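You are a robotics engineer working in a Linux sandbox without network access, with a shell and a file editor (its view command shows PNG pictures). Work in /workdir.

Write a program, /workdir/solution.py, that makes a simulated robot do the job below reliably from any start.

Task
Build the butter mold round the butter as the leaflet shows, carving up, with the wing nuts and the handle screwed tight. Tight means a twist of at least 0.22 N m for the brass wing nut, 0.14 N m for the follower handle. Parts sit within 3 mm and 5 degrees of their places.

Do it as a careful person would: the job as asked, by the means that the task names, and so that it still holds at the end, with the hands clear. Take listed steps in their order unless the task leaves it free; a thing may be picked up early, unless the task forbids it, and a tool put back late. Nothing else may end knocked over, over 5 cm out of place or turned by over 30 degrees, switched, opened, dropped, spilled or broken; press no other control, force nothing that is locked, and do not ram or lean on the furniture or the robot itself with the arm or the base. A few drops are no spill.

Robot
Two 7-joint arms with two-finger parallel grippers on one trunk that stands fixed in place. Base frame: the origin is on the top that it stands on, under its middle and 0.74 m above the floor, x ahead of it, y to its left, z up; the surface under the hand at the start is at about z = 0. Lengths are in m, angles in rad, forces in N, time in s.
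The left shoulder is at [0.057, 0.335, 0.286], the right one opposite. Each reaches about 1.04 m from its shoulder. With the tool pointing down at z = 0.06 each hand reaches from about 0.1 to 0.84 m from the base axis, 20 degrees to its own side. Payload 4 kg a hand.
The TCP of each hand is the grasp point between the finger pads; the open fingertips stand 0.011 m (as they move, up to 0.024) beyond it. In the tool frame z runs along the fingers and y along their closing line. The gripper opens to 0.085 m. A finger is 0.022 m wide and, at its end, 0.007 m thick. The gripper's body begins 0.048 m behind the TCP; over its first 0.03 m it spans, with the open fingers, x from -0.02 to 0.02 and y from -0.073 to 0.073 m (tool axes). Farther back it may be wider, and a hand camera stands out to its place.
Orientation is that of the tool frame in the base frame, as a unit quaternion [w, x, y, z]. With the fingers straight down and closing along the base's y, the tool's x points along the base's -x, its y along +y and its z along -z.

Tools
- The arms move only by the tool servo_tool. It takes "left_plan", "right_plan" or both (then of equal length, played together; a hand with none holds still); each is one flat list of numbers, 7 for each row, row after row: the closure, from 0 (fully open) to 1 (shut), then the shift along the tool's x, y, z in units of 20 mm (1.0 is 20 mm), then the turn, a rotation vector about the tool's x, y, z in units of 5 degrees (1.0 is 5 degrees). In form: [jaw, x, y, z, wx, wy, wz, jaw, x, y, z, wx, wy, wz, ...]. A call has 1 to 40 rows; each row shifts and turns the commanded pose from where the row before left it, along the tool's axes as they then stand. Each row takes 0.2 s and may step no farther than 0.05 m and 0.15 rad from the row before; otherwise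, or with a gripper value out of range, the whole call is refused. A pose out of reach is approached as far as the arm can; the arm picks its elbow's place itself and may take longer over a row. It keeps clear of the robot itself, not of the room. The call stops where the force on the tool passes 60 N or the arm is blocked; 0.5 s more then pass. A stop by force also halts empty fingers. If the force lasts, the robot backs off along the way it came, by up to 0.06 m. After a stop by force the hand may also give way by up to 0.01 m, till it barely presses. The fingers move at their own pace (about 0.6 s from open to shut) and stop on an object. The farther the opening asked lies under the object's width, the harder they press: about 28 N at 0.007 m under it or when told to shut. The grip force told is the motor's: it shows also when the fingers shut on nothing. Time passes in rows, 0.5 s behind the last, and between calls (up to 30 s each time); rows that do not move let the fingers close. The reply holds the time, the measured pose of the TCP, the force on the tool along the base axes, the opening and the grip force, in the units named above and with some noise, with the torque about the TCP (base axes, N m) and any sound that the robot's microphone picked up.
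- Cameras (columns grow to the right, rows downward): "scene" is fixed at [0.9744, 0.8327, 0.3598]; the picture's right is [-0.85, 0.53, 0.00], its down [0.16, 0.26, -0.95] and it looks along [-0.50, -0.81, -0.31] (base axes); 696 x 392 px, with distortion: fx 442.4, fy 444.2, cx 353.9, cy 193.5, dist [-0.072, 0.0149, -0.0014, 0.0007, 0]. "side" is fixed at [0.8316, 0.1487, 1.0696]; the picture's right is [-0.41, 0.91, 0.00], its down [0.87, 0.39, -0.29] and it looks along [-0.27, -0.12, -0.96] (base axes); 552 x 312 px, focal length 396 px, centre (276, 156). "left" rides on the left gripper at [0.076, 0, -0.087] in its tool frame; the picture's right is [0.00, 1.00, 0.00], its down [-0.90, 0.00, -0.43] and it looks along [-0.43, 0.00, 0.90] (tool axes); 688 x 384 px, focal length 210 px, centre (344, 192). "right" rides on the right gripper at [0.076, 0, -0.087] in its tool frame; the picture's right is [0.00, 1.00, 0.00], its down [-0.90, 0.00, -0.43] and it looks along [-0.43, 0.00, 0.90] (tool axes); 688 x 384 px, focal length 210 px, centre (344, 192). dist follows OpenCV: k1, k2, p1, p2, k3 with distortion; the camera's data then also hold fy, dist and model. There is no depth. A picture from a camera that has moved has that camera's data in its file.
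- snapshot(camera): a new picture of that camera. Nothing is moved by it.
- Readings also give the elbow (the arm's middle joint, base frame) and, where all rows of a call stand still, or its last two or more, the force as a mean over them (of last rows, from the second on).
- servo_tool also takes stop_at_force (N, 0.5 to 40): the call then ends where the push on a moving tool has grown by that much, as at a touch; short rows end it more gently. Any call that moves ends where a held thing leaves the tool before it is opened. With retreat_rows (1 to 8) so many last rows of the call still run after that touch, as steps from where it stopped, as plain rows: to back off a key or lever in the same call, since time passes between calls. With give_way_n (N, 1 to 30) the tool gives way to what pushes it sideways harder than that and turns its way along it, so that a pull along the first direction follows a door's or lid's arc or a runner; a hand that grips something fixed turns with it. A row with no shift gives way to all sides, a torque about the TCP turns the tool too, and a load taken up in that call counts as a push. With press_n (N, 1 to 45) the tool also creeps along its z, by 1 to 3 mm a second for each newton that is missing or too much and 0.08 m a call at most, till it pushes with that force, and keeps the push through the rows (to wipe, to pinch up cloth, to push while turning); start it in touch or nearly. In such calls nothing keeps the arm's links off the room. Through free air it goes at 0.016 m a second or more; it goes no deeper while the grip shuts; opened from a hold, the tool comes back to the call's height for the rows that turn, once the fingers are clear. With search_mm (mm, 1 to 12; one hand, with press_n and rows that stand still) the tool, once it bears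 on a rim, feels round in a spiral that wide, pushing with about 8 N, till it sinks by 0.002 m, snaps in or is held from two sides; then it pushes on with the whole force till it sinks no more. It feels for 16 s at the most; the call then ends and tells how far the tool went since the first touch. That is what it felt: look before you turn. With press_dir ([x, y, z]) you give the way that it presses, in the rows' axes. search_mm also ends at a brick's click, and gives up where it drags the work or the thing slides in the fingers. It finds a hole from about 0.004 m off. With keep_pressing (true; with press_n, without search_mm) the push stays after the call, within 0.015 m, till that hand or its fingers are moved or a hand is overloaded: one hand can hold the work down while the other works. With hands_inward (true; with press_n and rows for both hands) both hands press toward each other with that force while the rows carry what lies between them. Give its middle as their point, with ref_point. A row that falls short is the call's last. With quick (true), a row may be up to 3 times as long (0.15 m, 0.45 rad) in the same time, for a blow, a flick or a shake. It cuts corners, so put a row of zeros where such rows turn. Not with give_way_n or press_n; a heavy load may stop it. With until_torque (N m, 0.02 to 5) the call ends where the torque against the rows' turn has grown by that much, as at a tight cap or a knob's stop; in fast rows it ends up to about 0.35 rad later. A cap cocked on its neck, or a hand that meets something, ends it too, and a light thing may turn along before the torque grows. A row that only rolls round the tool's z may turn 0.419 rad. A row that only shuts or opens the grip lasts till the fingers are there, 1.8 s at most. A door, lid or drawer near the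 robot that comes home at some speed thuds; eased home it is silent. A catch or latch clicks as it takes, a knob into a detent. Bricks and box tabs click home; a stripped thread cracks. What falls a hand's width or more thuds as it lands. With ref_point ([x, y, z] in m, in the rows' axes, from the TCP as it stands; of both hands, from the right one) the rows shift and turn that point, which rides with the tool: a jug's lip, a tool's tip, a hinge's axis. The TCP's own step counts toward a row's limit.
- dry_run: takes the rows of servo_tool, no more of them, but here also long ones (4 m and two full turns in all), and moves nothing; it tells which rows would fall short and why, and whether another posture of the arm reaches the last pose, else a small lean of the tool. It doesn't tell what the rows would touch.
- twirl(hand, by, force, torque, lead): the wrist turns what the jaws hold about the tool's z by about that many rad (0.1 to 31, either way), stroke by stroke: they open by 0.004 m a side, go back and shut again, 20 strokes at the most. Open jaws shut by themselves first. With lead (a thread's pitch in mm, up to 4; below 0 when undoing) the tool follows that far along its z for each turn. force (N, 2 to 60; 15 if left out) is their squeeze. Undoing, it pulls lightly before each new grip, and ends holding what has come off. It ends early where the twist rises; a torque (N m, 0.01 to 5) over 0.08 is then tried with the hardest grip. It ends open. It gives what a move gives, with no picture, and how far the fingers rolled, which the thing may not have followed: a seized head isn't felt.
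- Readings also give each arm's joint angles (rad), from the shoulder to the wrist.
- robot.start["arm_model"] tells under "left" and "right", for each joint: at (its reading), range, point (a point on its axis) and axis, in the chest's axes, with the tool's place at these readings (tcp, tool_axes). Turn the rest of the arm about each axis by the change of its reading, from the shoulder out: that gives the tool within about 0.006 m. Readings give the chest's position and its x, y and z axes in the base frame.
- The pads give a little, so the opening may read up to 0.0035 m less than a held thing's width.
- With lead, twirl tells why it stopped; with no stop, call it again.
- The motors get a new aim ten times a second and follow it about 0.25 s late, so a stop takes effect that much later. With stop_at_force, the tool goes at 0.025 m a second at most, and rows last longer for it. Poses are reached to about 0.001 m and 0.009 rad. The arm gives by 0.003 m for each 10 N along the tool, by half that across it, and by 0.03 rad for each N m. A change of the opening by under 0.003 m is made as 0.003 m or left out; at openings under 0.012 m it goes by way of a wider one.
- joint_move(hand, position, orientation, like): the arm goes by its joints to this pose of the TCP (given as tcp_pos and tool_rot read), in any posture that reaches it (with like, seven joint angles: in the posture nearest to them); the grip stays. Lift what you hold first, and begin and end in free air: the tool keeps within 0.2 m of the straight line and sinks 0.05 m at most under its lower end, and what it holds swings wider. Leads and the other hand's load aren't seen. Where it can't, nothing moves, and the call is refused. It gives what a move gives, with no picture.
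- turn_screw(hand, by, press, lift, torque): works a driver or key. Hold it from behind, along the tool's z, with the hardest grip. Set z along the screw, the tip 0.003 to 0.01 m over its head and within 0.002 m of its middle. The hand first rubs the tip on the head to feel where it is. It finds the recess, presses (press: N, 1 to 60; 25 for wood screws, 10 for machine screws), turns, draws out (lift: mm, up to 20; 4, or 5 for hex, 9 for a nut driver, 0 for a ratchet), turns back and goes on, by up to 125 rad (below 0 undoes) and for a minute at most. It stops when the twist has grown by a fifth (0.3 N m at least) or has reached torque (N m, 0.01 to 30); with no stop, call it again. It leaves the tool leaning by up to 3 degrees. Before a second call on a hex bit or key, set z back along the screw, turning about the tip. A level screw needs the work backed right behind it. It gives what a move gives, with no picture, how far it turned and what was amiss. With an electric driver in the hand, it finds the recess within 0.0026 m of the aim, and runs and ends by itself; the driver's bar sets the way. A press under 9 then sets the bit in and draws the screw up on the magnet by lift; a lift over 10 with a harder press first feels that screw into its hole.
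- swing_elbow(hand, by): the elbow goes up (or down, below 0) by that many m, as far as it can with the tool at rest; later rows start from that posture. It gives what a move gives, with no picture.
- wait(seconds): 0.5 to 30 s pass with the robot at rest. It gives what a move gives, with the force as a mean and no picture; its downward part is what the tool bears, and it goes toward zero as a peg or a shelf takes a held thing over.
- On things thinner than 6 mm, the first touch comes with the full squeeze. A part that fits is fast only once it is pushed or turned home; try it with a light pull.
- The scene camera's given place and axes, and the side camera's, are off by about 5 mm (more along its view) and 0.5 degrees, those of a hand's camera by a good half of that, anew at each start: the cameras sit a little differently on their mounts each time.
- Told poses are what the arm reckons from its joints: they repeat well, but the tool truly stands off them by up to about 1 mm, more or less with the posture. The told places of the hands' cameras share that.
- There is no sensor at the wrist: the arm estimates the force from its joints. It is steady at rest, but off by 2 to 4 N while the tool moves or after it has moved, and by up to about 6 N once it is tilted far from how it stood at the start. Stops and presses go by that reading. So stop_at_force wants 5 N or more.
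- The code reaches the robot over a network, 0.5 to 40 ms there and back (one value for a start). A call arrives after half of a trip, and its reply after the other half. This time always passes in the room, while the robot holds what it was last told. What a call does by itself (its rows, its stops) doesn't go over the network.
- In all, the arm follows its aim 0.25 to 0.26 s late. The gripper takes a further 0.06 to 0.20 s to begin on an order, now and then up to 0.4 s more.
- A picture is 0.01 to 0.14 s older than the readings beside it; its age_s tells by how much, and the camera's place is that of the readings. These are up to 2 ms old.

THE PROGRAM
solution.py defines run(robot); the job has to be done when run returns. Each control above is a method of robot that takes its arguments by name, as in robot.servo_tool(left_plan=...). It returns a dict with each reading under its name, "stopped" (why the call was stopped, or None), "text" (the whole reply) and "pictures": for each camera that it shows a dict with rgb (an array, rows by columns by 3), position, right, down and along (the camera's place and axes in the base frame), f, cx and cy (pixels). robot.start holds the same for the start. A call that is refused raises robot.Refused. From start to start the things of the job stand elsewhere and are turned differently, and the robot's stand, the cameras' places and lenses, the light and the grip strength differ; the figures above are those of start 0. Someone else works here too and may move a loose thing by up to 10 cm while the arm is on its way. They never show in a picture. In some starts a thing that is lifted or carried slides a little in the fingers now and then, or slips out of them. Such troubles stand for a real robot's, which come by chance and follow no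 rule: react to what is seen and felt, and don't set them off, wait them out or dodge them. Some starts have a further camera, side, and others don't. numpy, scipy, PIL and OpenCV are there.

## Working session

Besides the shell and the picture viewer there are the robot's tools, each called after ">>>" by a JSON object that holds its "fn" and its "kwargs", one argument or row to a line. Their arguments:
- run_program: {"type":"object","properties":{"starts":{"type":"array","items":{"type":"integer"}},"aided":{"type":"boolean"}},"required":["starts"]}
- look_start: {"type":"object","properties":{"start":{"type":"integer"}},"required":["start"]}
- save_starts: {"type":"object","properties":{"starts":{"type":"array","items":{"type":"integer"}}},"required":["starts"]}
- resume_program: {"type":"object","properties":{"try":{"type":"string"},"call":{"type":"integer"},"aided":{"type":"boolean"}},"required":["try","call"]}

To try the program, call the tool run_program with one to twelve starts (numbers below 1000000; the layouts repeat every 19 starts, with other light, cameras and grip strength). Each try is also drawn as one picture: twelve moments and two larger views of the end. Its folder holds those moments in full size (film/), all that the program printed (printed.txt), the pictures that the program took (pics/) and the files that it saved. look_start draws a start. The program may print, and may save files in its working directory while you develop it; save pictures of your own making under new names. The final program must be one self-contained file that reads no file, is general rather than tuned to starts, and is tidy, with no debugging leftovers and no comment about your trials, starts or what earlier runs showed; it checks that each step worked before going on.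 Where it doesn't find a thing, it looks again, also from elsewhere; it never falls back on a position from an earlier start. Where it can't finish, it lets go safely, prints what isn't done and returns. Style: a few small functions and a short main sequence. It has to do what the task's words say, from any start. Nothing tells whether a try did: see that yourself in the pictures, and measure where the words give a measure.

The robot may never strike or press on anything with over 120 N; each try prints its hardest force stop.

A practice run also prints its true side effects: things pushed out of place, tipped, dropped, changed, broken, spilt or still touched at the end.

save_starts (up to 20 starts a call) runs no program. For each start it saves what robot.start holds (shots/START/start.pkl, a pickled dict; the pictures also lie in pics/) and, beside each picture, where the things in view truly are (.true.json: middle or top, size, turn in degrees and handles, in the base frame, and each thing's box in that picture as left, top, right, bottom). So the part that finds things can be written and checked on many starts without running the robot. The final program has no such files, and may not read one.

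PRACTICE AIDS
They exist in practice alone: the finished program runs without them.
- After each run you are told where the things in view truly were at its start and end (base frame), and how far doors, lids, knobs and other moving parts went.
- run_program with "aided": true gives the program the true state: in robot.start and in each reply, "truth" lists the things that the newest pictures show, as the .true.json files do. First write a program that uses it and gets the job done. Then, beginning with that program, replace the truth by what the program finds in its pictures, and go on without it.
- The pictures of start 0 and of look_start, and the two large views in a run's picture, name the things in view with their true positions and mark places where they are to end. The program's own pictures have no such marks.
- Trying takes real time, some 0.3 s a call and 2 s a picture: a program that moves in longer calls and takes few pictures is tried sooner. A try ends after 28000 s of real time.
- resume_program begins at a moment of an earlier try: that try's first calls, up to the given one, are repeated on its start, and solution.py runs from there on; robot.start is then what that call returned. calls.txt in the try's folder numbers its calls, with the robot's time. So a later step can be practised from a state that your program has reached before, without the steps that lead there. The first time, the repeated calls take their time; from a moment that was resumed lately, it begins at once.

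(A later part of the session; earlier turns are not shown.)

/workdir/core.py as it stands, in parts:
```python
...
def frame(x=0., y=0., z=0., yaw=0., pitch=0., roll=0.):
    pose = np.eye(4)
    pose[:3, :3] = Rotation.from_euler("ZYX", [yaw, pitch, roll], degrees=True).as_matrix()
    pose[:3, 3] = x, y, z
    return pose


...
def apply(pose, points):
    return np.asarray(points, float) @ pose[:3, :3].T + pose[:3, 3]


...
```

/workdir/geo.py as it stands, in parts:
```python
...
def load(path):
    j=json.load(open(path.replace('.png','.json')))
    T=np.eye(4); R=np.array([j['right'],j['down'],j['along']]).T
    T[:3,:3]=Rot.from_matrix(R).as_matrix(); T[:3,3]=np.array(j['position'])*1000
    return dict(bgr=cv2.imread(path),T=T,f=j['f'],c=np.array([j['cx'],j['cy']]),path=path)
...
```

```bash
cd /workdir && ls shots | tr '\n' ' '; python - <<'E'
import json,glob,numpy as np
from core import *
for s in range(19):
    T={}
    for f in glob.glob(f'shots/{s}/**/*.true.json',recursive=True):
        d=json.load(open(f));d=d if isinstance(d,list) else d.get('things',d)
        for t in d: T.setdefault(t['name'],[]).append(t)
    b=T['mold base'][0];P=frame(*np.array(b['centre'][:2])*1000,0,b['yaw'])
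    def reach(sign,x,z):
        return max(np.linalg.norm(apply(P,(k*x,0,z+309.5))-(57,335*sign,286)) for k in(1,-1))
    trays=sorted({tuple(t['centre'][:2]) for t in T['enamel tray']},key=lambda c:c[1])
    print(s,b['centre'][:2],b['yaw'],'L stud %.0f'%reach(1,83,185),'L handle %.0f'%reach(1,0,215),'R end %.0f'%reach(-1,66.7,205),trays,T['butter mold leaflet'][0]['centre'][0],T['butter mold leaflet'][0]['size'])
E
```

```text
0 1 10 11 12 13 14 15 16 17 18 2 3 4 5 6 7 8 9 0 [0.466, -0.01] -111.0 L stud 605 L handle 586 R end 624 [(0.545, -0.303), (0.535, 0.28)] 0.231 [0.42, 0.193, 0.265]
1 [0.49, -0.017] 179.0 L stud 659 L handle 607 R end 634 [(0.478, -0.347), (0.485, 0.23)] 0.194 [0.42, 0.193, 0.265]
2 [0.428, -0.068] 25.0 L stud 615 L handle 597 R end 571 [(0.496, -0.354), (0.485, 0.23)] 0.193 [0.42, 0.193, 0.265]
3 [0.479, 0.004] 155.0 L stud 652 L handle 587 R end 618 [(0.546, -0.293), (0.535, 0.28)] 0.232 [0.42, 0.193, 0.265]
4 [0.429, -0.049] -28.0 L stud 649 L handle 585 R end 550 [(0.478, -0.353), (0.485, 0.23)] 0.181 [0.42, 0.193, 0.265]
5 [0.467, -0.061] 79.0 L stud 653 L handle 618 R end 588 [(0.535, -0.35), (0.535, 0.23)] 0.246 [0.42, 0.193, 0.265]
6 [0.491, -0.012] 44.0 L stud 609 L handle 605 R end 649 [(0.543, -0.297), (0.548, 0.273)] 0.23 [0.42, 0.193, 0.265]
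7 [0.484, -0.059] -99.0 L stud 664 L handle 628 R end 600 [(0.535, -0.35), (0.554, 0.234)] 0.25 [0.42, 0.193, 0.265]
8 [0.51, 0.0] 27.0 L stud 640 L handle 612 R end 669 [(0.554, -0.301), (0.535, 0.28)] 0.245 [0.42, 0.193, 0.265]
9 [0.498, -0.028] -7.0 L stud 676 L handle 619 R end 631 [(0.564, -0.289), (0.535, 0.28)] 0.23 [0.42, 0.193, 0.265]
10 [0.431, -0.039] -152.0 L stud 596 L handle 580 R end 589 [(0.489, -0.346), (0.492, 0.229)] 0.182 [0.42, 0.193, 0.265]
11 [0.542, -0.081] -26.0 L stud 749 L handle 682 R end 632 [(0.546, -0.38), (0.535, 0.18)] 0.241 [0.42, 0.193, 0.265]
12 [0.557, -0.011] 30.0 L stud 681 L handle 653 R end 701 [(0.557, -0.289), (0.535, 0.28)] 0.229 [0.42, 0.193, 0.265]
13 [0.458, -0.01] 114.0 L stud 640 L handle 580 R end 584 [(0.542, -0.3), (0.535, 0.28)] 0.237 [0.42, 0.193, 0.265]
14 [0.459, 0.044] -120.0 L stud 552 L handle 551 R end 658 [(0.521, -0.246), (0.535, 0.33)] 0.236 [0.42, 0.193, 0.265]
15 [0.468, 0.031] 57.0 L stud 563 L handle 564 R end 656 [(0.485, -0.25), (0.485, 0.33)] 0.186 [0.42, 0.193, 0.265]
16 [0.547, 0.003] -177.0 L stud 692 L handle 638 R end 692 [(0.535, -0.3), (0.535, 0.28)] 0.229 [0.42, 0.193, 0.265]
17 [0.486, -0.075] 26.0 L stud 661 L handle 640 R end 612 [(0.557, -0.335), (0.535, 0.23)] 0.248 [0.42, 0.193, 0.265]
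18 [0.426, 0.045] 170.0 L stud 582 L handle 526 R end 614 [(0.471, -0.293), (0.485, 0.28)] 0.185 [0.42, 0.193, 0.265]
```

```bash
cd /workdir && ls && wc -l src/*.py
```

```text
__pycache__
at.py
build.py
calL0.pkl
core.py
dev.py
ds.py
dv.py
ed.py
exp.py
exp2.py
exp_screw.py
explib.py
geo.py
lg.py
meas.py
mk.py
mon.log
mont.py
pics
runs
shots
solution.py
src
src_old
start0
t_b.py
t_crop.py
t_held.py
t_o.py
t_plan.py
t_plan2.py
t_posture.py
t_refit.py
t_search.py
t_spot.py
t_stock.py
t_strain.py
t_tight.py
truth.py
tv.py
v
x_end.py
  171 src/a_geometry.py
  390 src/b_vision.py
  173 src/c_arm.py
  164 src/d_bench.py
  445 src/e_steps.py
 1343 total
```

```bash
cd /workdir && cat src/e_steps.py
```

```text
# ---------------------------------------------------------------- picking up

LYING = frame(roll=90)


class Grip:
    """A way to hold a part: the width between the pads, the fingertips' pose in the part's frame,
    and whether they have to feel for the floor first."""

    def __init__(self, width, tips, off_floor=False):
        self.width, self.open, self.off_floor = width, min(width + 12, 85), off_floor
        self.pose = tips @ frame(z=-finger_reach(width))


@functools.cache
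def grips(kind):
    """The ways to hold an upright part from above, the better ones first."""
    width, tip_height, yaw, offsets = {
        "plate": (56, 3, 0, (25, -25, 35, -35)),
        "butter": (52, 30, 0, (0, 12, -12, 24, -24)),
        "side board": (12, 73, 0, (0,)),
        "end board": (65, 58, 90, (0,)),
        "yoke": (18, 19, 0, (0,)),
        "wing nut": (4.2, 11, 0, (0,)),
        "follower": (56, 8, 0, (0,)),
        "handle": (32, 31, 0, (0,)),
    }[kind]
    turns = range(0, 360, 30) if kind == "handle" else (0, 180)
    return [Grip(width, tool_at(x, 0, tip_height, yaw + turn)) for x in offsets for turn in turns]


def ease(bench, arm, thing, pose, grip):
    """How much room the hand has round a part at a pose, less the arm's strain and the grip's failures."""
    tool = raised(pose @ grip.pose, 5 * grip.off_floor)
    room = min(bench.clearance(hand_shape(round(opening)), tool, thing) for opening in (grip.width, grip.open))
    return min(room, 4) - 4 * arm.strain(tool) - 2 * bench.failed_grips.count(grip)


def best(options, merit):
    """The option with the most merit; of equal ones the first."""
    merits = np.array([merit(option) for option in options])
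    log("best", len(merits), merits.max(), np.argmax(merits - .01 * np.arange(len(merits))))
    return options[np.argmax(merits - .01 * np.arange(len(merits)))]


def grasp_frame(thing):
    """The part's pose; one that lies is taken as rolled till its x is level, as the pads will roll it."""
    if thing.upright:
        return thing.pose
    axis = thing.pose[:3, 2]
    rise = np.degrees(np.arcsin(axis[2])) if thing.kind == "handle" else 0
    return frame(*thing.pose[:3, 3], heading(axis) + 90, roll=90 - rise)


def pick(bench, arm, thing, grip):
    """Looks at the part once more from just above, takes it and lifts it."""
    arm.set_opening(max(grip.open, 50))
    view = bench.look_from(arm, raised(grasp_frame(thing) @ grip.pose, 45))
    was = thing.pose
    score = refit([thing], [view], bench.things, freedom(thing) * (.1, .1, .1, 1, 1, .15), frame(*thing.middle))
    log("pick", thing.kind, to_twist(thing.pose), to_twist(inv(was) @ thing.pose), score)
    if score < .35:
        raise Trouble(f"the {thing.kind} is not where it was")
    tool = grasp_frame(thing) @ grip.pose
    arm.set_opening(grip.open)
    arm.move(raised(tool, arm.aim[2, 3] - tool[2, 3]))
    gap = arm.feel_to(raised(tool, 20), raised(tool, -7 * grip.off_floor)) - 7 * grip.off_floor
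    log("pick gap", gap, to_twist(inv(tool) @ arm.tool))
    bench.failed_grips.append(grip)
    if gap > 3 + 2.5 * grip.off_floor:
        raise Trouble(f"the fingers met something at the {thing.kind}")
    if grip.off_floor:
        tool = arm.tool
        arm.move(raised(tool, 1.5))
    arm.work_fingers(grip.width - (2.8 if thing.kind == "butter" else 8))
    off = to_twist(inv(arm.tool) @ tool) * (1, 0, not grip.off_floor, 0, 1, 0)
    arm.held, arm.grip, arm.in_hand, arm.origin = thing, grip, from_twist(off) @ inv(grip.pose), thing.pose
    log("width", arm.opening, arm.read("finger_force"))
    if not arm.gripping:
        arm.held = None
        raise Trouble(f"the fingers did not close on the {thing.kind}")
    bench.failed_grips.pop()
    arm.move(raised(arm.aim, 40))


def refit_held(bench, arm, view):
    """Measures how the part sits in the fingers, where it may have slid or tipped."""
    slides = [frame(x, 0, z, pitch=pitch) for x, z, pitch in [(4, 0, 0), (-4, 0, 0), (0, 6, 0), (0, 0, 6), (0, 0, -6)]]
    axes = view.tool @ frame(z=finger_reach(arm.opening) - 5)
    was = arm.in_hand
    score = refit([arm.held], [view], bench.things, (1, .15, 1, .05, .5, .1), axes, slides, .15)
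    arm.in_hand = inv(view.tool) @ arm.held.pose
    log("held", to_twist(inv(axes) @ view.tool @ arm.in_hand @ inv(was) @ inv(view.tool) @ axes), score, arm.opening)


def let_go(arm, opening):
    """Opens the fingers and draws them back along themselves and up."""
    arm.work_fingers(opening)
    if arm.held:
        arm.held.pose, arm.held = arm.tool @ arm.in_hand, None
    back = arm.aim @ frame(z=-25)
    arm.move(back, raised(back, 35))


# ---------------------------------------------------------------- standing up a part that lies

def lying_tips(along, depth, yaw, tilt=0):
    return inv(LYING) @ tool_at(0, -along, 0, yaw, tilt) @ frame(z=depth)


@functools.cache
def raising_grips(kind):
    """Grips from which the hand, by tilting back, can stand the part up; each with the lean left at setting down."""
    if kind == "wing nut":
        return [(Grip(36, inv(LYING) @ tool_at(0, -along, -8, 90, tilt) @ frame(x=-11), off_floor=True), 30 - tilt)
                for tilt, along in [(10, 18), (10, 22), (7, 25)]]
    return [(Grip(32, lying_tips(37, depth, 90, tilt)), lean)
            for depth in (8, 5) for tilt, lean in [(35, 0), (28, 2), (20, 5), (12, 8)]]


@functools.cache
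def shifting_grips(kind):
    """Grips from straight above on a part that lies: across it, or from end to end."""
    across, lengthwise = {
        "wing nut": ([(36, along, 8) for along in (14, 21, 8, 24)], [(19, 9.5, 5)]),
        "handle": ([(32, 37, 7), (32, 46, 7), (32, 37, 4), (26, 6, 6), (26, -2, 6)], [(53, 26.5, 7), (53, 26.5, 4)]),
    }[kind]
    ways = [*itertools.product(lengthwise, (0, 180), (0, 6, -6)), *itertools.product(across, (90, 270), (0,))]
    return [Grip(width, lying_tips(along, depth, yaw) @ frame(x), off_floor=depth == 8) for (width, along, depth), yaw, x in ways]


def bare_place(bench, arm, attitudes):
    """A place clear of the mold and of clutter where the arm can set down what it holds in one of the attitudes."""
    view = bench.look_from(arm, tool_at(540, 190 * arm.sign, 200, 180, -10))
    ways = []
    for x, y in itertools.product(range(460, 661, 20), range(340 * arm.sign, 0, -20 * arm.sign)):
        spot = np.array([x, y, bench.floor((x, y, 0))])
        if bench.base.shape.distance(apply(inv(bench.base.pose), [spot]))[0] > 90:
            mess = clutter(view, spot, 24) + clutter(view, spot, 36) + (spot[2] < TRAY_FLOOR)
            ways += [(mess, frame(*spot) @ attitude) for attitude in attitudes]
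    ways.sort(key=lambda way: way[0] + arm.strain(way[1] @ arm.grip.pose))
    mess, place = best(ways[:40], lambda way: ease(bench, arm, arm.held, raised(way[1], 5), arm.grip) - 4 * way[0])
    log("set down at", mess, to_twist(place), tool_numbers(place @ arm.grip.pose), arm.posture(place @ arm.grip.pose))
    return place


def set_right(bench, thing):
    """Stands up a part that lies; where the hand has no room for that, lays it on a bare spot first."""
    if thing.kind not in ("wing nut", "handle"):
        raise Trouble(f"the {thing.kind} has fallen over")
    arm, lying = bench.arm_for(thing), grasp_frame(thing)
    grip, lean = best(raising_grips(thing.kind), lambda way: ease(bench, arm, thing, lying, way[0]) - way[1] / 40)
    attitudes = [frame(yaw=90 - turn * arm.sign, roll=lean) for turn in (105, 90, 120)]
    if ease(bench, arm, thing, lying, grip) < 1:
        grip = best(shifting_grips(thing.kind), lambda grip: ease(bench, arm, thing, lying, grip))
        attitudes = [frame(yaw=turn * arm.sign - heading(lying[:, 2])) @ frame(*-lying[:3, 3]) @ lying for turn in (45, 15, 75)]
    attitudes = [raised(attitude, -apply(attitude, thing.shape.points)[:, 2].min()) for attitude in attitudes]
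    pick(bench, arm, thing, grip)
    set_down(bench, arm, bare_place(bench, arm, attitudes))


def set_down(bench, arm, place):
    """The hand travels with its fingers down and slants only over the place."""
    down = place @ inv(arm.in_hand)
    x, y, z, yaw = tool_numbers(down)[:4]
    arm.travel(tool_at(x, y, z + 70, yaw), bench.headroom)
    arm.move(raised(down, 70), raised(down, 20))
    gap = arm.feel_to(raised(down, -5))
    log("down gap", gap - 5, arm.read("joint angles"), arm.read("elbow"))
    let_go(arm, arm.grip.open + 2)
    arm.move(tool_at(*raised(arm.aim, 30)[:3, 3], yaw))


def fetch(bench, kind):
    """A loose part of that kind, seen standing upright."""
    for _ in range(5):
        thing = bench.find(kind)
        if thing.upright:
            return thing
        set_right(bench, thing)
    raise Trouble(f"the {kind} does not stay upright")


# ---------------------------------------------------------------- screwing

Thread = collections.namedtuple("Thread", "lead torque stiffness push")
FREE_RUN = 4.4


def twist_so_far(readings, stiffness):
    """The twist that best explains noisy (angle, torque) readings: none up to some angle, then rising steadily."""
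    angles, torques = np.transpose(readings)
    ramps = stiffness * np.maximum(angles - angles[-1] + np.arange(100)[:, None], 0)
    return ramps[(torques - ramps).var(1).argmin(), -1]


def screw_tight(arm, thread):
    """Turns by steps that shrink as the twist rises, with a new hold each half turn; false if it does not come tight.

    The torque reads true only just after a turn and is off anew each time, so small steps take a run-up and
    several readings have to agree. The push keeps the mold from turning along.
    """
    start, angle, twists, readings = arm.aim, 0, [0], [(-99, 0)] * 3

    def turned_to(angle, back, push=0.):
        return start @ frame(z=push + thread.lead * angle / 360, yaw=angle - back)

    for back in range(0, 3600, 180):
        arm.work_fingers(0)
        if not arm.gripping:
            raise Trouble(f"the {arm.held.kind} came off its stud")
        while angle - back < (240 if twists[-1] > .12 else 170):
            step = np.clip(.7 * thread.torque - twists[-1], .01, .14) / thread.stiffness
            if thread.lead * angle / 360 < FREE_RUN:
                step = 90
            push = thread.push if twists[-1] > .1 else 2
            way = (0, step - 8, step) if step < 8 else np.linspace(0, step, int(step / 23) + 2)
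            arm.play([turned_to(angle + more, back, push) for more in way])
            angle += step
            readings.append((angle, arm.read("torque")[2]))
            twists.append(twist_so_far(readings, thread.stiffness))
            log("   at", angle, readings[-1][1], twists[-1], arm.opening, arm.read("force"), to_twist(inv(turned_to(angle, back)) @ arm.tool))
            if min(twists[-5:]) > thread.torque:
                return True
        arm.set_opening(50)
        arm.play([turned_to(angle, back + more) for more in (0, *np.linspace(0, 180, 9))])
        arm.aim = raised(arm.aim, .7 * (arm.tool[2, 3] - arm.aim[2, 3]))
    return False


# ---------------------------------------------------------------- adding a part to the mold

class Step(typing.NamedTuple):
    """A part's seat on its holder, and heights above that: where the part enters, is surely in, and is lowered to."""
    kind: str
    seat: np.ndarray
    entry: float
    inside: float = 3
    stop: float = -2
    thread: Thread = None
    holder: str = "base"


NUT_THREAD = Thread(lead=1, torque=.31, stiffness=.0062, push=4)
HANDLE_THREAD = Thread(lead=2, torque=.23, stiffness=.009, push=2)
LEAFLET = [
    Step("plate", frame(z=30), 7),
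    Step("butter", frame(z=42), 6),
    Step("side board", frame(0, -35, 16), 14, 11.3, 8.5),
    Step("side board", frame(0, 35, 16, 180), 14, 11.3, 8.5),
    Step("end board", frame(66.7, 0, 30, 90), 70, 18, 14),
    Step("end board", frame(-66.7, 0, 30, 90), 70, 18, 14),
    Step("yoke", frame(STUD_X, 0, 84, 90), 24),
    Step("yoke", frame(-STUD_X, 0, 84, 90), 24),
    Step("wing nut", frame(STUD_X, 0, 116), 8, 6.9, 3.2, NUT_THREAD),
    Step("wing nut", frame(-STUD_X, 0, 116), 8, 6.9, 3.2, NUT_THREAD),
    Step("follower", frame(z=94), 6),
    Step("handle", frame(z=16), 10, 8.9, 5.2, HANDLE_THREAD, "follower"),
]


def seat_of(bench, step):
    return bench.built(step.holder)[0].pose @ step.seat


def plan(bench, arm, thing, step):
    """The grip, and the step with its seat turned, that suit the hand at both ends."""
    seat = seat_of(bench, step)
    if step.thread:
        grip = best(grips(thing.kind), lambda grip: ease(bench, arm, thing, thing.pose, grip))
        turn = arm.posture(seat @ grip.pose)[3] + 110
    else:
        turns = (0,) if thing.kind == "side board" else (0, 180)
        grip, turn = best(list(itertools.product(grips(thing.kind), turns)),
                          lambda way: ease(bench, arm, thing, thing.pose, way[0])
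                          + ease(bench, arm, thing, seat @ frame(z=max(0, step.stop), yaw=way[1]), way[0]))
    return grip, step._replace(seat=step.seat @ frame(yaw=turn))


def measure(bench, arm):
    """Measures the held part and the mold in one picture; false if the mold is not there."""
    view = arm.look()
    refit_held(bench, arm, view)
    return bench.mold_agrees([view])


def hover(bench, arm, step):
    """Brings the held part to just over its seat."""
    for _ in range(3):
        over = raised(seat_of(bench, step), step.entry + 12) @ inv(arm.in_hand)
        height = max(0, bench.headroom + arm.lowest(over) - over[2, 3])
        arm.travel(raised(over, height), bench.headroom)
        if not measure(bench, arm):
            bench.find_mold(arm)
            continue
        over = raised(seat_of(bench, step), step.entry + 12) @ inv(arm.in_hand)
        if height < 20 or arm.feel_to(raised(over, height), over) < 3 and measure(bench, arm):
            return
    raise Trouble(f"the way to the {step.kind}'s seat is not clear")


def lower(arm, seat, step):
    """Lowers the held part into a seat, feeling for the way in if it lands on an edge; false if it stays stuck."""
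    tool = seat @ inv(arm.in_hand)
    bottom = (seat @ arm.grip.pose)[2, 3] + step.stop
    arm.settle(raised(tool, step.entry + 3), apply(seat, (0, 0, step.entry + 3)))
    for attempt in range(3):
        arm.feel_to(raised(arm.aim, min(0, bottom - arm.tool[2, 3])), force=TOUCH + 3 * attempt)
        height = arm.tool[2, 3] - max(tool[2, 3], bottom - step.stop)
        log("lowered", height, arm.tool[2, 3] - bottom, arm.read("force"))
        if not arm.gripping:
            raise Trouble(f"the {arm.held.kind} slipped out")
        if height < step.inside or attempt and step.thread:
            return True
        if height > step.entry - 1.5 and step.kind != "side board":  # Its fingers would follow it into the butter.
            arm.play([arm.aim] * 2, press_n=8, search_mm=3)
            arm.aim = arm.tool
            log("searched", to_twist(inv(tool) @ arm.tool))
    return False


def sits(bench, thing, views):
    """Whether the pictures show the part within 3 mm and 5 degrees of its seat."""
    step, seat = thing.step, seat_of(bench, thing.step)
    if step.thread:
        seat = seat @ frame(yaw=heading(inv(seat) @ thing.pose[:, 0]))
    thing.pose = seat
    score = refit([thing], views, bench.things, (1, 1, .15, .1, .1, 1), seat, [frame(x) for x in (0, 3, -3)])
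    off = to_twist(inv(seat) @ thing.pose)
    log("sits", thing.kind, off, score)
    return score > .3 and np.linalg.norm(off[:3]) < 3 and np.linalg.norm(off[3:5 if step.thread else 6]) < 5


def pressed_home(bench, arm, step, shove):
    """Presses on a board, and shoves it along itself by its top; true if that top is as low as it should be."""
    seat, opening = seat_of(bench, step), max(0, arm.grip.width - 35)
    x, y, _, yaw = tool_numbers(seat @ arm.grip.pose)[:4]
    top = tool_at(x, y, WALL_TOP + finger_reach(opening), yaw)
    arm.work_fingers(opening)
    gap = arm.feel_to(raised(top, 15), raised(top, -4)) - 4
    log("pressed", gap, shove)
    if shove:
        arm.move(raised(arm.aim, -2.5), frame(*1.2 * shove * seat[:3, 0]) @ raised(arm.aim, -2.5))
    arm.move(raised(arm.aim, 10))
    let_go(arm, 50)
    return gap < 2.5


def seated(bench, arm, thing):
    """Checks a part that was just let go, looking again from round about if in doubt."""
    for again in (False, True):
        views = bench.circle(arm, thing.middle, 230, (-90, 0, 90)) if again else [arm.look()]
        if bench.mold_agrees(views) and sits(bench, thing, views):
            if thing.kind != "plate" or any(carving_shows(view, thing) for view in views):
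                return True
    return False


def board_seated(bench, arm, thing):
    """A board slides the last of its way by itself, and an end board has play to either side."""
    step, off = thing.step, 0
    for _ in range(4):
        if not pressed_home(bench, arm, step, -off):
            return False
        in_place = seated(bench, arm, thing)
        off = (inv(seat_of(bench, step)) @ thing.pose)[0, 3]
        if not 1.4 < abs(off) < 6 or step.kind == "side board":
            break
    return in_place


def add_part(bench, step):
    thing = fetch(bench, step.kind)
    arm = bench.arm_for(thing)
    grip, step = plan(bench, arm, thing, step)
    thing.step = step
    pick(bench, arm, thing, grip)
    for _ in range(3):
        hover(bench, arm, step)
        if lower(arm, seat_of(bench, step), step):
            break
    else:
        raise Trouble(f"the {step.kind} does not go in")
    arm.origin = None
    tight = step.thread and screw_tight(arm, step.thread)
    if "board" in step.kind:
        arm.work_fingers(grip.width + 1.5)
    let_go(arm, 50 if step.thread else grip.open)
    in_place = (board_seated if "board" in step.kind else seated)(bench, arm, thing)
    if not (in_place or tight):
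        raise Trouble(f"the {step.kind} is not in its seat")
    if step.thread and not tight:
        bench.faults.append(f"the {step.kind} does not come tight")
    if step.kind in ("plate", "side board"):
        thing.pose = seat_of(bench, step)
    bench.loose.remove(thing)
    bench.mold.append(thing)


def free_hands(bench):
    """Puts back what a hand still holds, unless that is in its seat, and lifts the hands."""
    for arm in bench.arms:
        with contextlib.suppress(Trouble):
            if arm.gripping and arm.origin is not None:
                arm.travel(raised(arm.origin, 30) @ inv(arm.in_hand), bench.headroom)
                lower(arm, arm.origin, Step(arm.held.kind, arm.origin, 15))
        with contextlib.suppress(Trouble):
            if arm.held or arm.aim[2, 3] < bench.headroom:
                let_go(arm, max(arm.opening, arm.grip.open if arm.grip else 0))


def do(bench, step):
    bench.failed_grips.clear()
    for _ in range(5):
        try:
            return add_part(bench, step)
        except Trouble as trouble:
            print(f"Setback: {trouble}.")
            log("SETBACK", trouble)
            free_hands(bench)
    raise Trouble(f"the {step.kind} could not be added")


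def inspect(bench):
    """A last look round the finished mold; the plate and the butter are hidden in it."""
    views = bench.circle(bench.arms[0], apply(bench.base.pose, (0, 0, 80)), 230, (-110, -40, 40, 110))
    bench.mold_agrees(views)
    bench.faults += [f"a {thing.kind} is not seen in its seat" for thing in bench.mold[3:] if not sits(bench, thing, views)]


def run(robot):
    bench, to_do = Bench(robot), list(LEAFLET)
    try:
        bench.set_up()
        while to_do:
            do(bench, to_do[0])
            to_do.pop(0)
        inspect(bench)
    except Trouble as trouble:
        bench.faults += [str(trouble)] + [f"no {step.kind} added" for step in to_do]
    free_hands(bench)
    for arm in bench.arms:
        with contextlib.suppress(Trouble):
            bench.withdraw(arm)
    print("Not done: " + "; ".join(bench.faults) + "." if bench.faults else "The mold is built and screwed tight.")
```

```bash
cd /workdir && cat src/d_bench.py
```

```text
# ---------------------------------------------------------------- knowing where things are

PARTS = {"plate": 1, "butter": 1, "side board": 2, "end board": 2, "yoke": 2, "follower": 1, "handle": 1, "wing nut": 2}
TABLE = (280, 730, -620, 620)
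TRAY_FLOOR, ON_SUPPORTS = 4, 12
IN_PLACE = .45
DRAGS = [frame(x, y) for x, y in [(5, 0), (-5, 0), (0, 3), (0, -3)]]


def around(point, reach):
    return point[0] - reach, point[0] + reach, point[1] - reach, point[1] + reach


class Bench:
    """The arms, the loose things and the mold as far as it is built."""

    def __init__(self, robot):
        self.arms = [Arm(robot, "left"), Arm(robot, "right")]
        self.loose, self.mold, self.faults, self.failed_grips, self.blanks = [], [], [], [], []
        self.surveys = 0

    @property
    def things(self):
        return self.mold + self.loose

    @property
    def base(self):
        return self.mold[0]

    @property
    def headroom(self):
        """The height above which the hands may travel."""
        return 15 + max([STUD_TOP] + [apply(t.pose, t.shape.points)[:, 2].max() for t in self.mold])

    def built(self, kind):
        return [thing for thing in self.mold if thing.kind == kind]

    def arm_for(self, thing):
        return self.arms[int(thing.middle[1] < self.base.middle[1])]

    def floor(self, point):
        """The height of the tray's floor or the table under a point."""
        trays = [thing for thing in self.loose if thing.kind == "tray"]
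        return TRAY_FLOOR * any((abs(apply(inv(t.pose), point)) < t.shape.high)[:2].all() for t in trays)

    def clearance(self, shape, pose, ignore):
        """The gap between a shape at a pose and the table or anything known on it."""
        points = apply(pose, shape.points)
        gaps = [points[:, 2].min()]
        for thing in self.things:
            if thing is not ignore and apart(thing.pose, pose) < 400:
                gaps.append(thing.shape.distance(apply(inv(thing.pose), points)).min())
                gaps.append(shape.distance(apply(inv(pose) @ thing.pose, thing.shape.points)).min())
        return min(gaps)

    def withdraw(self, arm):
        rest = tool_at(480, 450 * arm.sign, 250, 180 - 40 * arm.sign)
        if apart(arm.aim, rest) > 5:
            arm.travel(rest, self.headroom)

    def look_from(self, arm, pose):
        self.withdraw(self.arms[arm is self.arms[0]])
        while self.clearance(hand_shape(85), pose, arm.held) < 25:
            pose = raised(pose, 15)
        arm.travel(pose, self.headroom)
        return arm.look()

    def circle(self, arm, point, distance, turns):
        """Pictures of a point from several sides."""
        middle = arm.outward(frame(*point)) + 180
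        return [self.look_from(arm, arm.facing(point, distance, middle + turn, tilt))
                for turn, tilt in zip(turns, itertools.cycle((-20, 8)))]

    def survey(self):
        """Pictures of the whole table, each time from somewhat other places."""
        dx, dy, yaw = [(0, 0, 180), (30, 70, 215), (10, -50, 145)][self.surveys % 3]
        self.surveys += 1
        views = []
        for arm in self.arms:
            arm.set_opening(85)
            own = [self.look_from(arm, tool_at(x + dx, (y + dy) * arm.sign, 210, yaw, -10))
                   for x, y in [(370, 400), (520, 400), (520, 150), (370, 150)]]
            arm.table_hue = table_hue(own)
            views += own
        return views

    def set_up(self):
        """Finds the base, calibrates both cameras on it, then finds the other things."""
        for _ in range(3):
            views = self.survey()
            self.mold = search("base", views, (330, 700, -250, 250), [], 1)
            if self.mold and all(self.calibrated(arm) for arm in self.arms[::-1]):
                return self.take_stock(views)
        raise Trouble("the base is not to be seen")

    def calibrated(self, arm):
        views = self.circle(arm, apply(self.base.pose, (0, 0, 30)), 255, (-125, -45, 45, 125))
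        arm.mount = arm.told_mount
        calibrate(arm, self.base, views)
        log("calibrated", to_twist(inv(arm.told_mount) @ arm.mount), to_twist(self.base.pose), [round(agreement(self.mold, [view], []), 2) for view in views])
        return all(agreement(self.mold, [view], []) > IN_PLACE for view in views)

    def take_stock(self, views):
        self.loose = []
        for kind, number in {"tray": 2, **PARTS}.items():
            number -= len(self.built(kind))
            if number:
                self.loose += sorted(search(kind, views, TABLE, self.things, number + 2), key=self.doubt)[:number]

    def doubt(self, thing):
        """What lies off the trays, or where a close look has shown nothing, is less likely to be a part."""
        blanks = sum(apart(thing.pose, pose) < 20 for pose in self.blanks)
        return (1 + blanks + (not self.floor(thing.middle))) / thing.score

    def mold_agrees(self, views, nudges=DRAGS):
        """Follows the base, which slides easily, with all that is on it."""
        was = self.base.pose
        shift(self.mold, frame(*was[:2, 3], 0, heading(was[:, 0])) @ inv(was))
        score = refit(self.mold, views, self.things, (2, 2, .3, .02, .02, 2), self.base.pose, nudges)
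        log("mold", to_twist(inv(was) @ self.base.pose), score)
        return score > IN_PLACE

    def find_mold(self, arm):
        """Looks for a mold that is no longer where it was."""
        for distance in (330, 400):
            views = self.circle(arm, self.base.middle, distance, (-80, 0, 80))
            moves = [inv(self.base.pose) @ pose for pose in candidates("base", views, around(self.base.middle, 150), [], 6)]
            if self.mold_agrees(views, [move @ frame(yaw=180 * (move[0, 0] < 0)) for move in moves]):
                return
        raise Trouble("the mold is not to be seen")

    def rest_level(self, thing):
        """Sets a thing's height to that of the surface it rests on, which is known better than it is seen."""
        bottom = apply(thing.pose, thing.shape.points)[:, 2].min()
        level = min((self.floor(thing.middle), ON_SUPPORTS), key=lambda height: abs(height - bottom))
        if abs(level - bottom) < 3.5 and thing.kind != "yoke":
            thing.pose = raised(thing.pose, level - bottom)

    def confirm(self, thing):
        """Looks closely at a loose thing from two sides; false if it is not there."""
        arm = self.arm_for(thing)
        arm.set_opening(85)
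        views = self.circle(arm, thing.middle, 130 + .6 * max(thing.shape.high - thing.shape.low), (-55, 55))
        others = [other for other in self.things if other is not thing]
        for found in search(thing.kind, views, around(thing.middle, 30), others, 1, [thing.pose]):
            thing.pose = found.pose
            self.rest_level(thing)
            return agreement([thing], views, others) > .35
        return False

    def find(self, kind):
        """The nearest loose thing of that kind, upright if there is one."""
        for _ in range(4):
            thing = min((t for t in self.loose if t.kind == kind), default=None,
                        key=lambda t: (not t.upright, apart(t.pose, self.base.pose)))
            with contextlib.suppress(Trouble):
                if thing and self.confirm(thing):
                    return thing
            self.blanks += [thing.pose] if thing else []
            views = self.survey()
            if not self.mold_agrees(views):
                self.find_mold(self.arms[0])
            self.take_stock(views)
        raise Trouble(f"no {kind} is to be seen")
```

```bash
cd /workdir && cat src/c_arm.py
```

```text
# ---------------------------------------------------------------- arms

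DOWN = np.diag([-1., 1, -1, 1])
UPPER_ARM, FOREARM, HAND = 421, 314, 309.5
TOUCH = 6


def tool_at(x, y, z, yaw=0., tilt=0.):
    """A tool pose with the fingers down and the camera toward the yaw's -x; a tilt above zero lowers the camera."""
    return frame(x, y, z, yaw, -tilt) @ DOWN


def tool_numbers(pose):
    return np.r_[pose[:3, 3], Rotation.from_matrix((pose @ DOWN)[:3, :3]).as_euler("ZYX", degrees=True)]


def raised(pose, height):
    return frame(z=height) @ pose


def camera_pose(picture):
    pose = frame(*picture["position"] * 1000)
    pose[:3, :3] = Rotation.from_matrix(np.transpose([picture[axis] for axis in ("right", "down", "along")])).as_matrix()
    return pose


@functools.cache
def hand_shape(opening):
    """The gripper with its camera and the wrist."""
    camera = apply(frame(76, 0, -87, pitch=-25.5), box(-22, 22, -22, 22, -26, 2))
    return Shape([*gripper_pieces(opening), camera, turned([(47, -105), (47, -300)]), box(0, 75, -45, 45, -190, -150)], spacing=4)


class Arm:
    """One arm with its gripper and camera."""

    def __init__(self, robot, side):
        self.robot, self.side, self.sign = robot, side, 1 if side == "left" else -1
        self.shoulder = np.array([57, 335 * self.sign, 286])
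        self.reading = robot.start
        self.aim, self.jaw = self.tool, 0.
        self.mount = self.told_mount = inv(self.tool) @ camera_pose(robot.start["pictures"][side])
        self.table_hue = None
        self.held = self.grip = self.in_hand = self.origin = None

    def call(self, control, **arguments):
        try:
            self.reading = getattr(self.robot, control)(**arguments)
        except self.robot.Refused as refusal:
            raise Trouble(f"a move was refused: {refusal}")

    def read(self, name):
        return np.array(self.reading[f"{self.side}_{name}"], float)

    @property
    def tool(self):
        pose = frame(*self.read("tcp_pos") * 1000)
        pose[:3, :3] = Rotation.from_quat(np.roll(self.read("tool_rot"), -1)).as_matrix()
        return pose

    @property
    def opening(self):
        return float(self.read("grip_width")) * 1000

    @property
    def gripping(self):
        """Whether the fingers press at about the held part's width."""
        return bool(self.held and self.read("finger_force") > 1.5 and abs(self.opening - self.grip.width) < min(5, .6 * self.grip.width))

    def outward(self, pose):
        """The direction from the shoulder to a pose."""
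        return heading(pose[:3, 3] - self.shoulder)

    def posture(self, pose):
        """The elbow's place and bend, the wrist's bend and the last joint's angle at a tool pose."""
        fingers = pose[:3, 2]
        span = pose[:3, 3] - HAND * fingers - self.shoulder
        across, length = unit(np.cross(span, fingers)), np.linalg.norm(span)
        cosine = min(1, (UPPER_ARM ** 2 + length ** 2 - FOREARM ** 2) / (2 * UPPER_ARM * length))
        upper = UPPER_ARM * (cosine * unit(span) + np.sqrt(1 - cosine ** 2) * np.cross(unit(span), across))
        roll = heading((-across @ pose[:3, 1], -across @ pose[:3, 0]))
        return self.shoulder + upper, angle_between(upper, span - upper), angle_between(span - upper, fingers), roll

    def strain(self, pose):
        """Zero for an easy posture; one where a joint nears its end or the elbow swings far out or in."""
        elbow, bend, wrist, roll = self.posture(pose)
        return sum(max(0, (value - easy) / (limit - easy)) ** 2 for value, easy, limit in [
            (elbow[1] * self.sign, 540, 640), (elbow[1] * self.sign, 130, 40), (bend, 120, 140), (bend, 35, 15),
            (wrist, 32, 17), (wrist, 100, 115), (abs(roll), 110, 170)])

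    def path(self, goals):
        """Poses a row apart through the goals, turning the way that the last joint allows."""
        poses, last, roll = [], self.aim, self.sign * np.degrees(self.read("joint angles")[6])
        for goal in goals:
            start = tool_numbers(last)
            change = tool_numbers(goal) - start
            change[3] = wrap(change[3])
            roll += wrap(self.outward(goal) - self.outward(last)) - change[3]
            if abs(roll) > 180 and abs(change[3]) > 15:
                change[3], roll = change[3] + roll - wrap(roll), wrap(roll)
            count = int(max(np.linalg.norm(change[:3]) / 40, np.linalg.norm(change[3:]) / 7.5)) + 1
            poses += [frame(*start + change * (i + 1) / count) @ DOWN for i in range(count)]
            last = goal
        return poses

    def rows(self, poses):
        steps = [to_twist(inv(a) @ b) / (20, 20, 20, 5, 5, 5) for a, b in zip([self.aim] + poses, poses)]
        return {f"{self.side}_plan": [float(number) for step in steps for number in (self.jaw, *step)]}

    def play(self, poses, **options):
        """Runs through the poses; false if the arm was stopped on the way."""
        for first in range(0, len(poses), 40):
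            part = poses[first:first + 40]
            self.call("servo_tool", **self.rows(part), **options)
            miss = to_twist(inv(part[-1]) @ self.tool)
            if self.reading["stopped"] or np.linalg.norm(miss[:3]) > 8 or np.linalg.norm(miss[3:]) > 3:
                self.aim = self.tool
                return False
            self.aim = part[-1]
        return True

    def move(self, *goals):
        if not self.play(self.path(goals)):
            raise Trouble(f"the {self.side} arm {self.reading['stopped'] or 'fell short'}")

    def feel_to(self, *goals, force=TOUCH):
        """Moves till it touches something; returns how far above the goal it ended."""
        self.play(self.path(goals), stop_at_force=force)
        return self.tool[2, 3] - goals[-1][2, 3]

    def set_opening(self, opening):
        """The fingers go to this opening with the next move."""
        self.jaw = float(np.clip(1 - opening / 85.3, 0, 1))

    def work_fingers(self, opening):
        self.set_opening(opening)
        self.play([self.aim] * 3)

    def lowest(self, pose):
        """How far the hand, and what it holds, hang below the TCP at a pose."""
        points = np.vstack(hand_shape(0).pieces + ([apply(self.in_hand, self.held.shape.points)] if self.held else []))
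        return -(points @ pose[2, :3]).min()

    def travel(self, goal, height):
        """Goes up, over and down, passing with everything above a height."""
        level = height + max(self.lowest(self.aim), self.lowest(goal))
        over = [raised(pose, max(0, level - pose[2, 3])) for pose in (self.aim, goal)]
        self.move(*over, goal)

    def settle(self, goal, point):
        """Comes down on a goal till the point, which rides with the tool, stands true: tiny steps stick."""
        aim = goal
        for _ in range(3):
            self.feel_to(raised(aim, 6), aim)
            miss = to_twist(inv(frame(*point)) @ self.tool @ inv(goal) @ frame(*point))
            if np.linalg.norm(miss[:2]) < .3 and abs(miss[5]) < .2:
                break
            aim = frame(*point) @ frame(*-miss[:2], yaw=-miss[5]) @ inv(frame(*point)) @ aim

    def look(self):
        self.call("wait", seconds=.5)
        picture = self.robot.snapshot(camera=self.side)["pictures"][self.side]
        tool = self.tool
        tool[:3, :3] = (camera_pose(picture) @ inv(self.told_mount))[:3, :3]
        self.aim = tool
        if self.held:
            self.held.pose = tool @ self.in_hand
        return View(picture, tool, self.opening, self)

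    def facing(self, point, distance, yaw, tilt):
        """The tool pose from which the camera looks straight at a point."""
        eye = tool_at(0, 0, 0, yaw, tilt) @ self.told_mount
        return tool_at(*(point - apply(eye, (0, 0, distance))), yaw, tilt)
```

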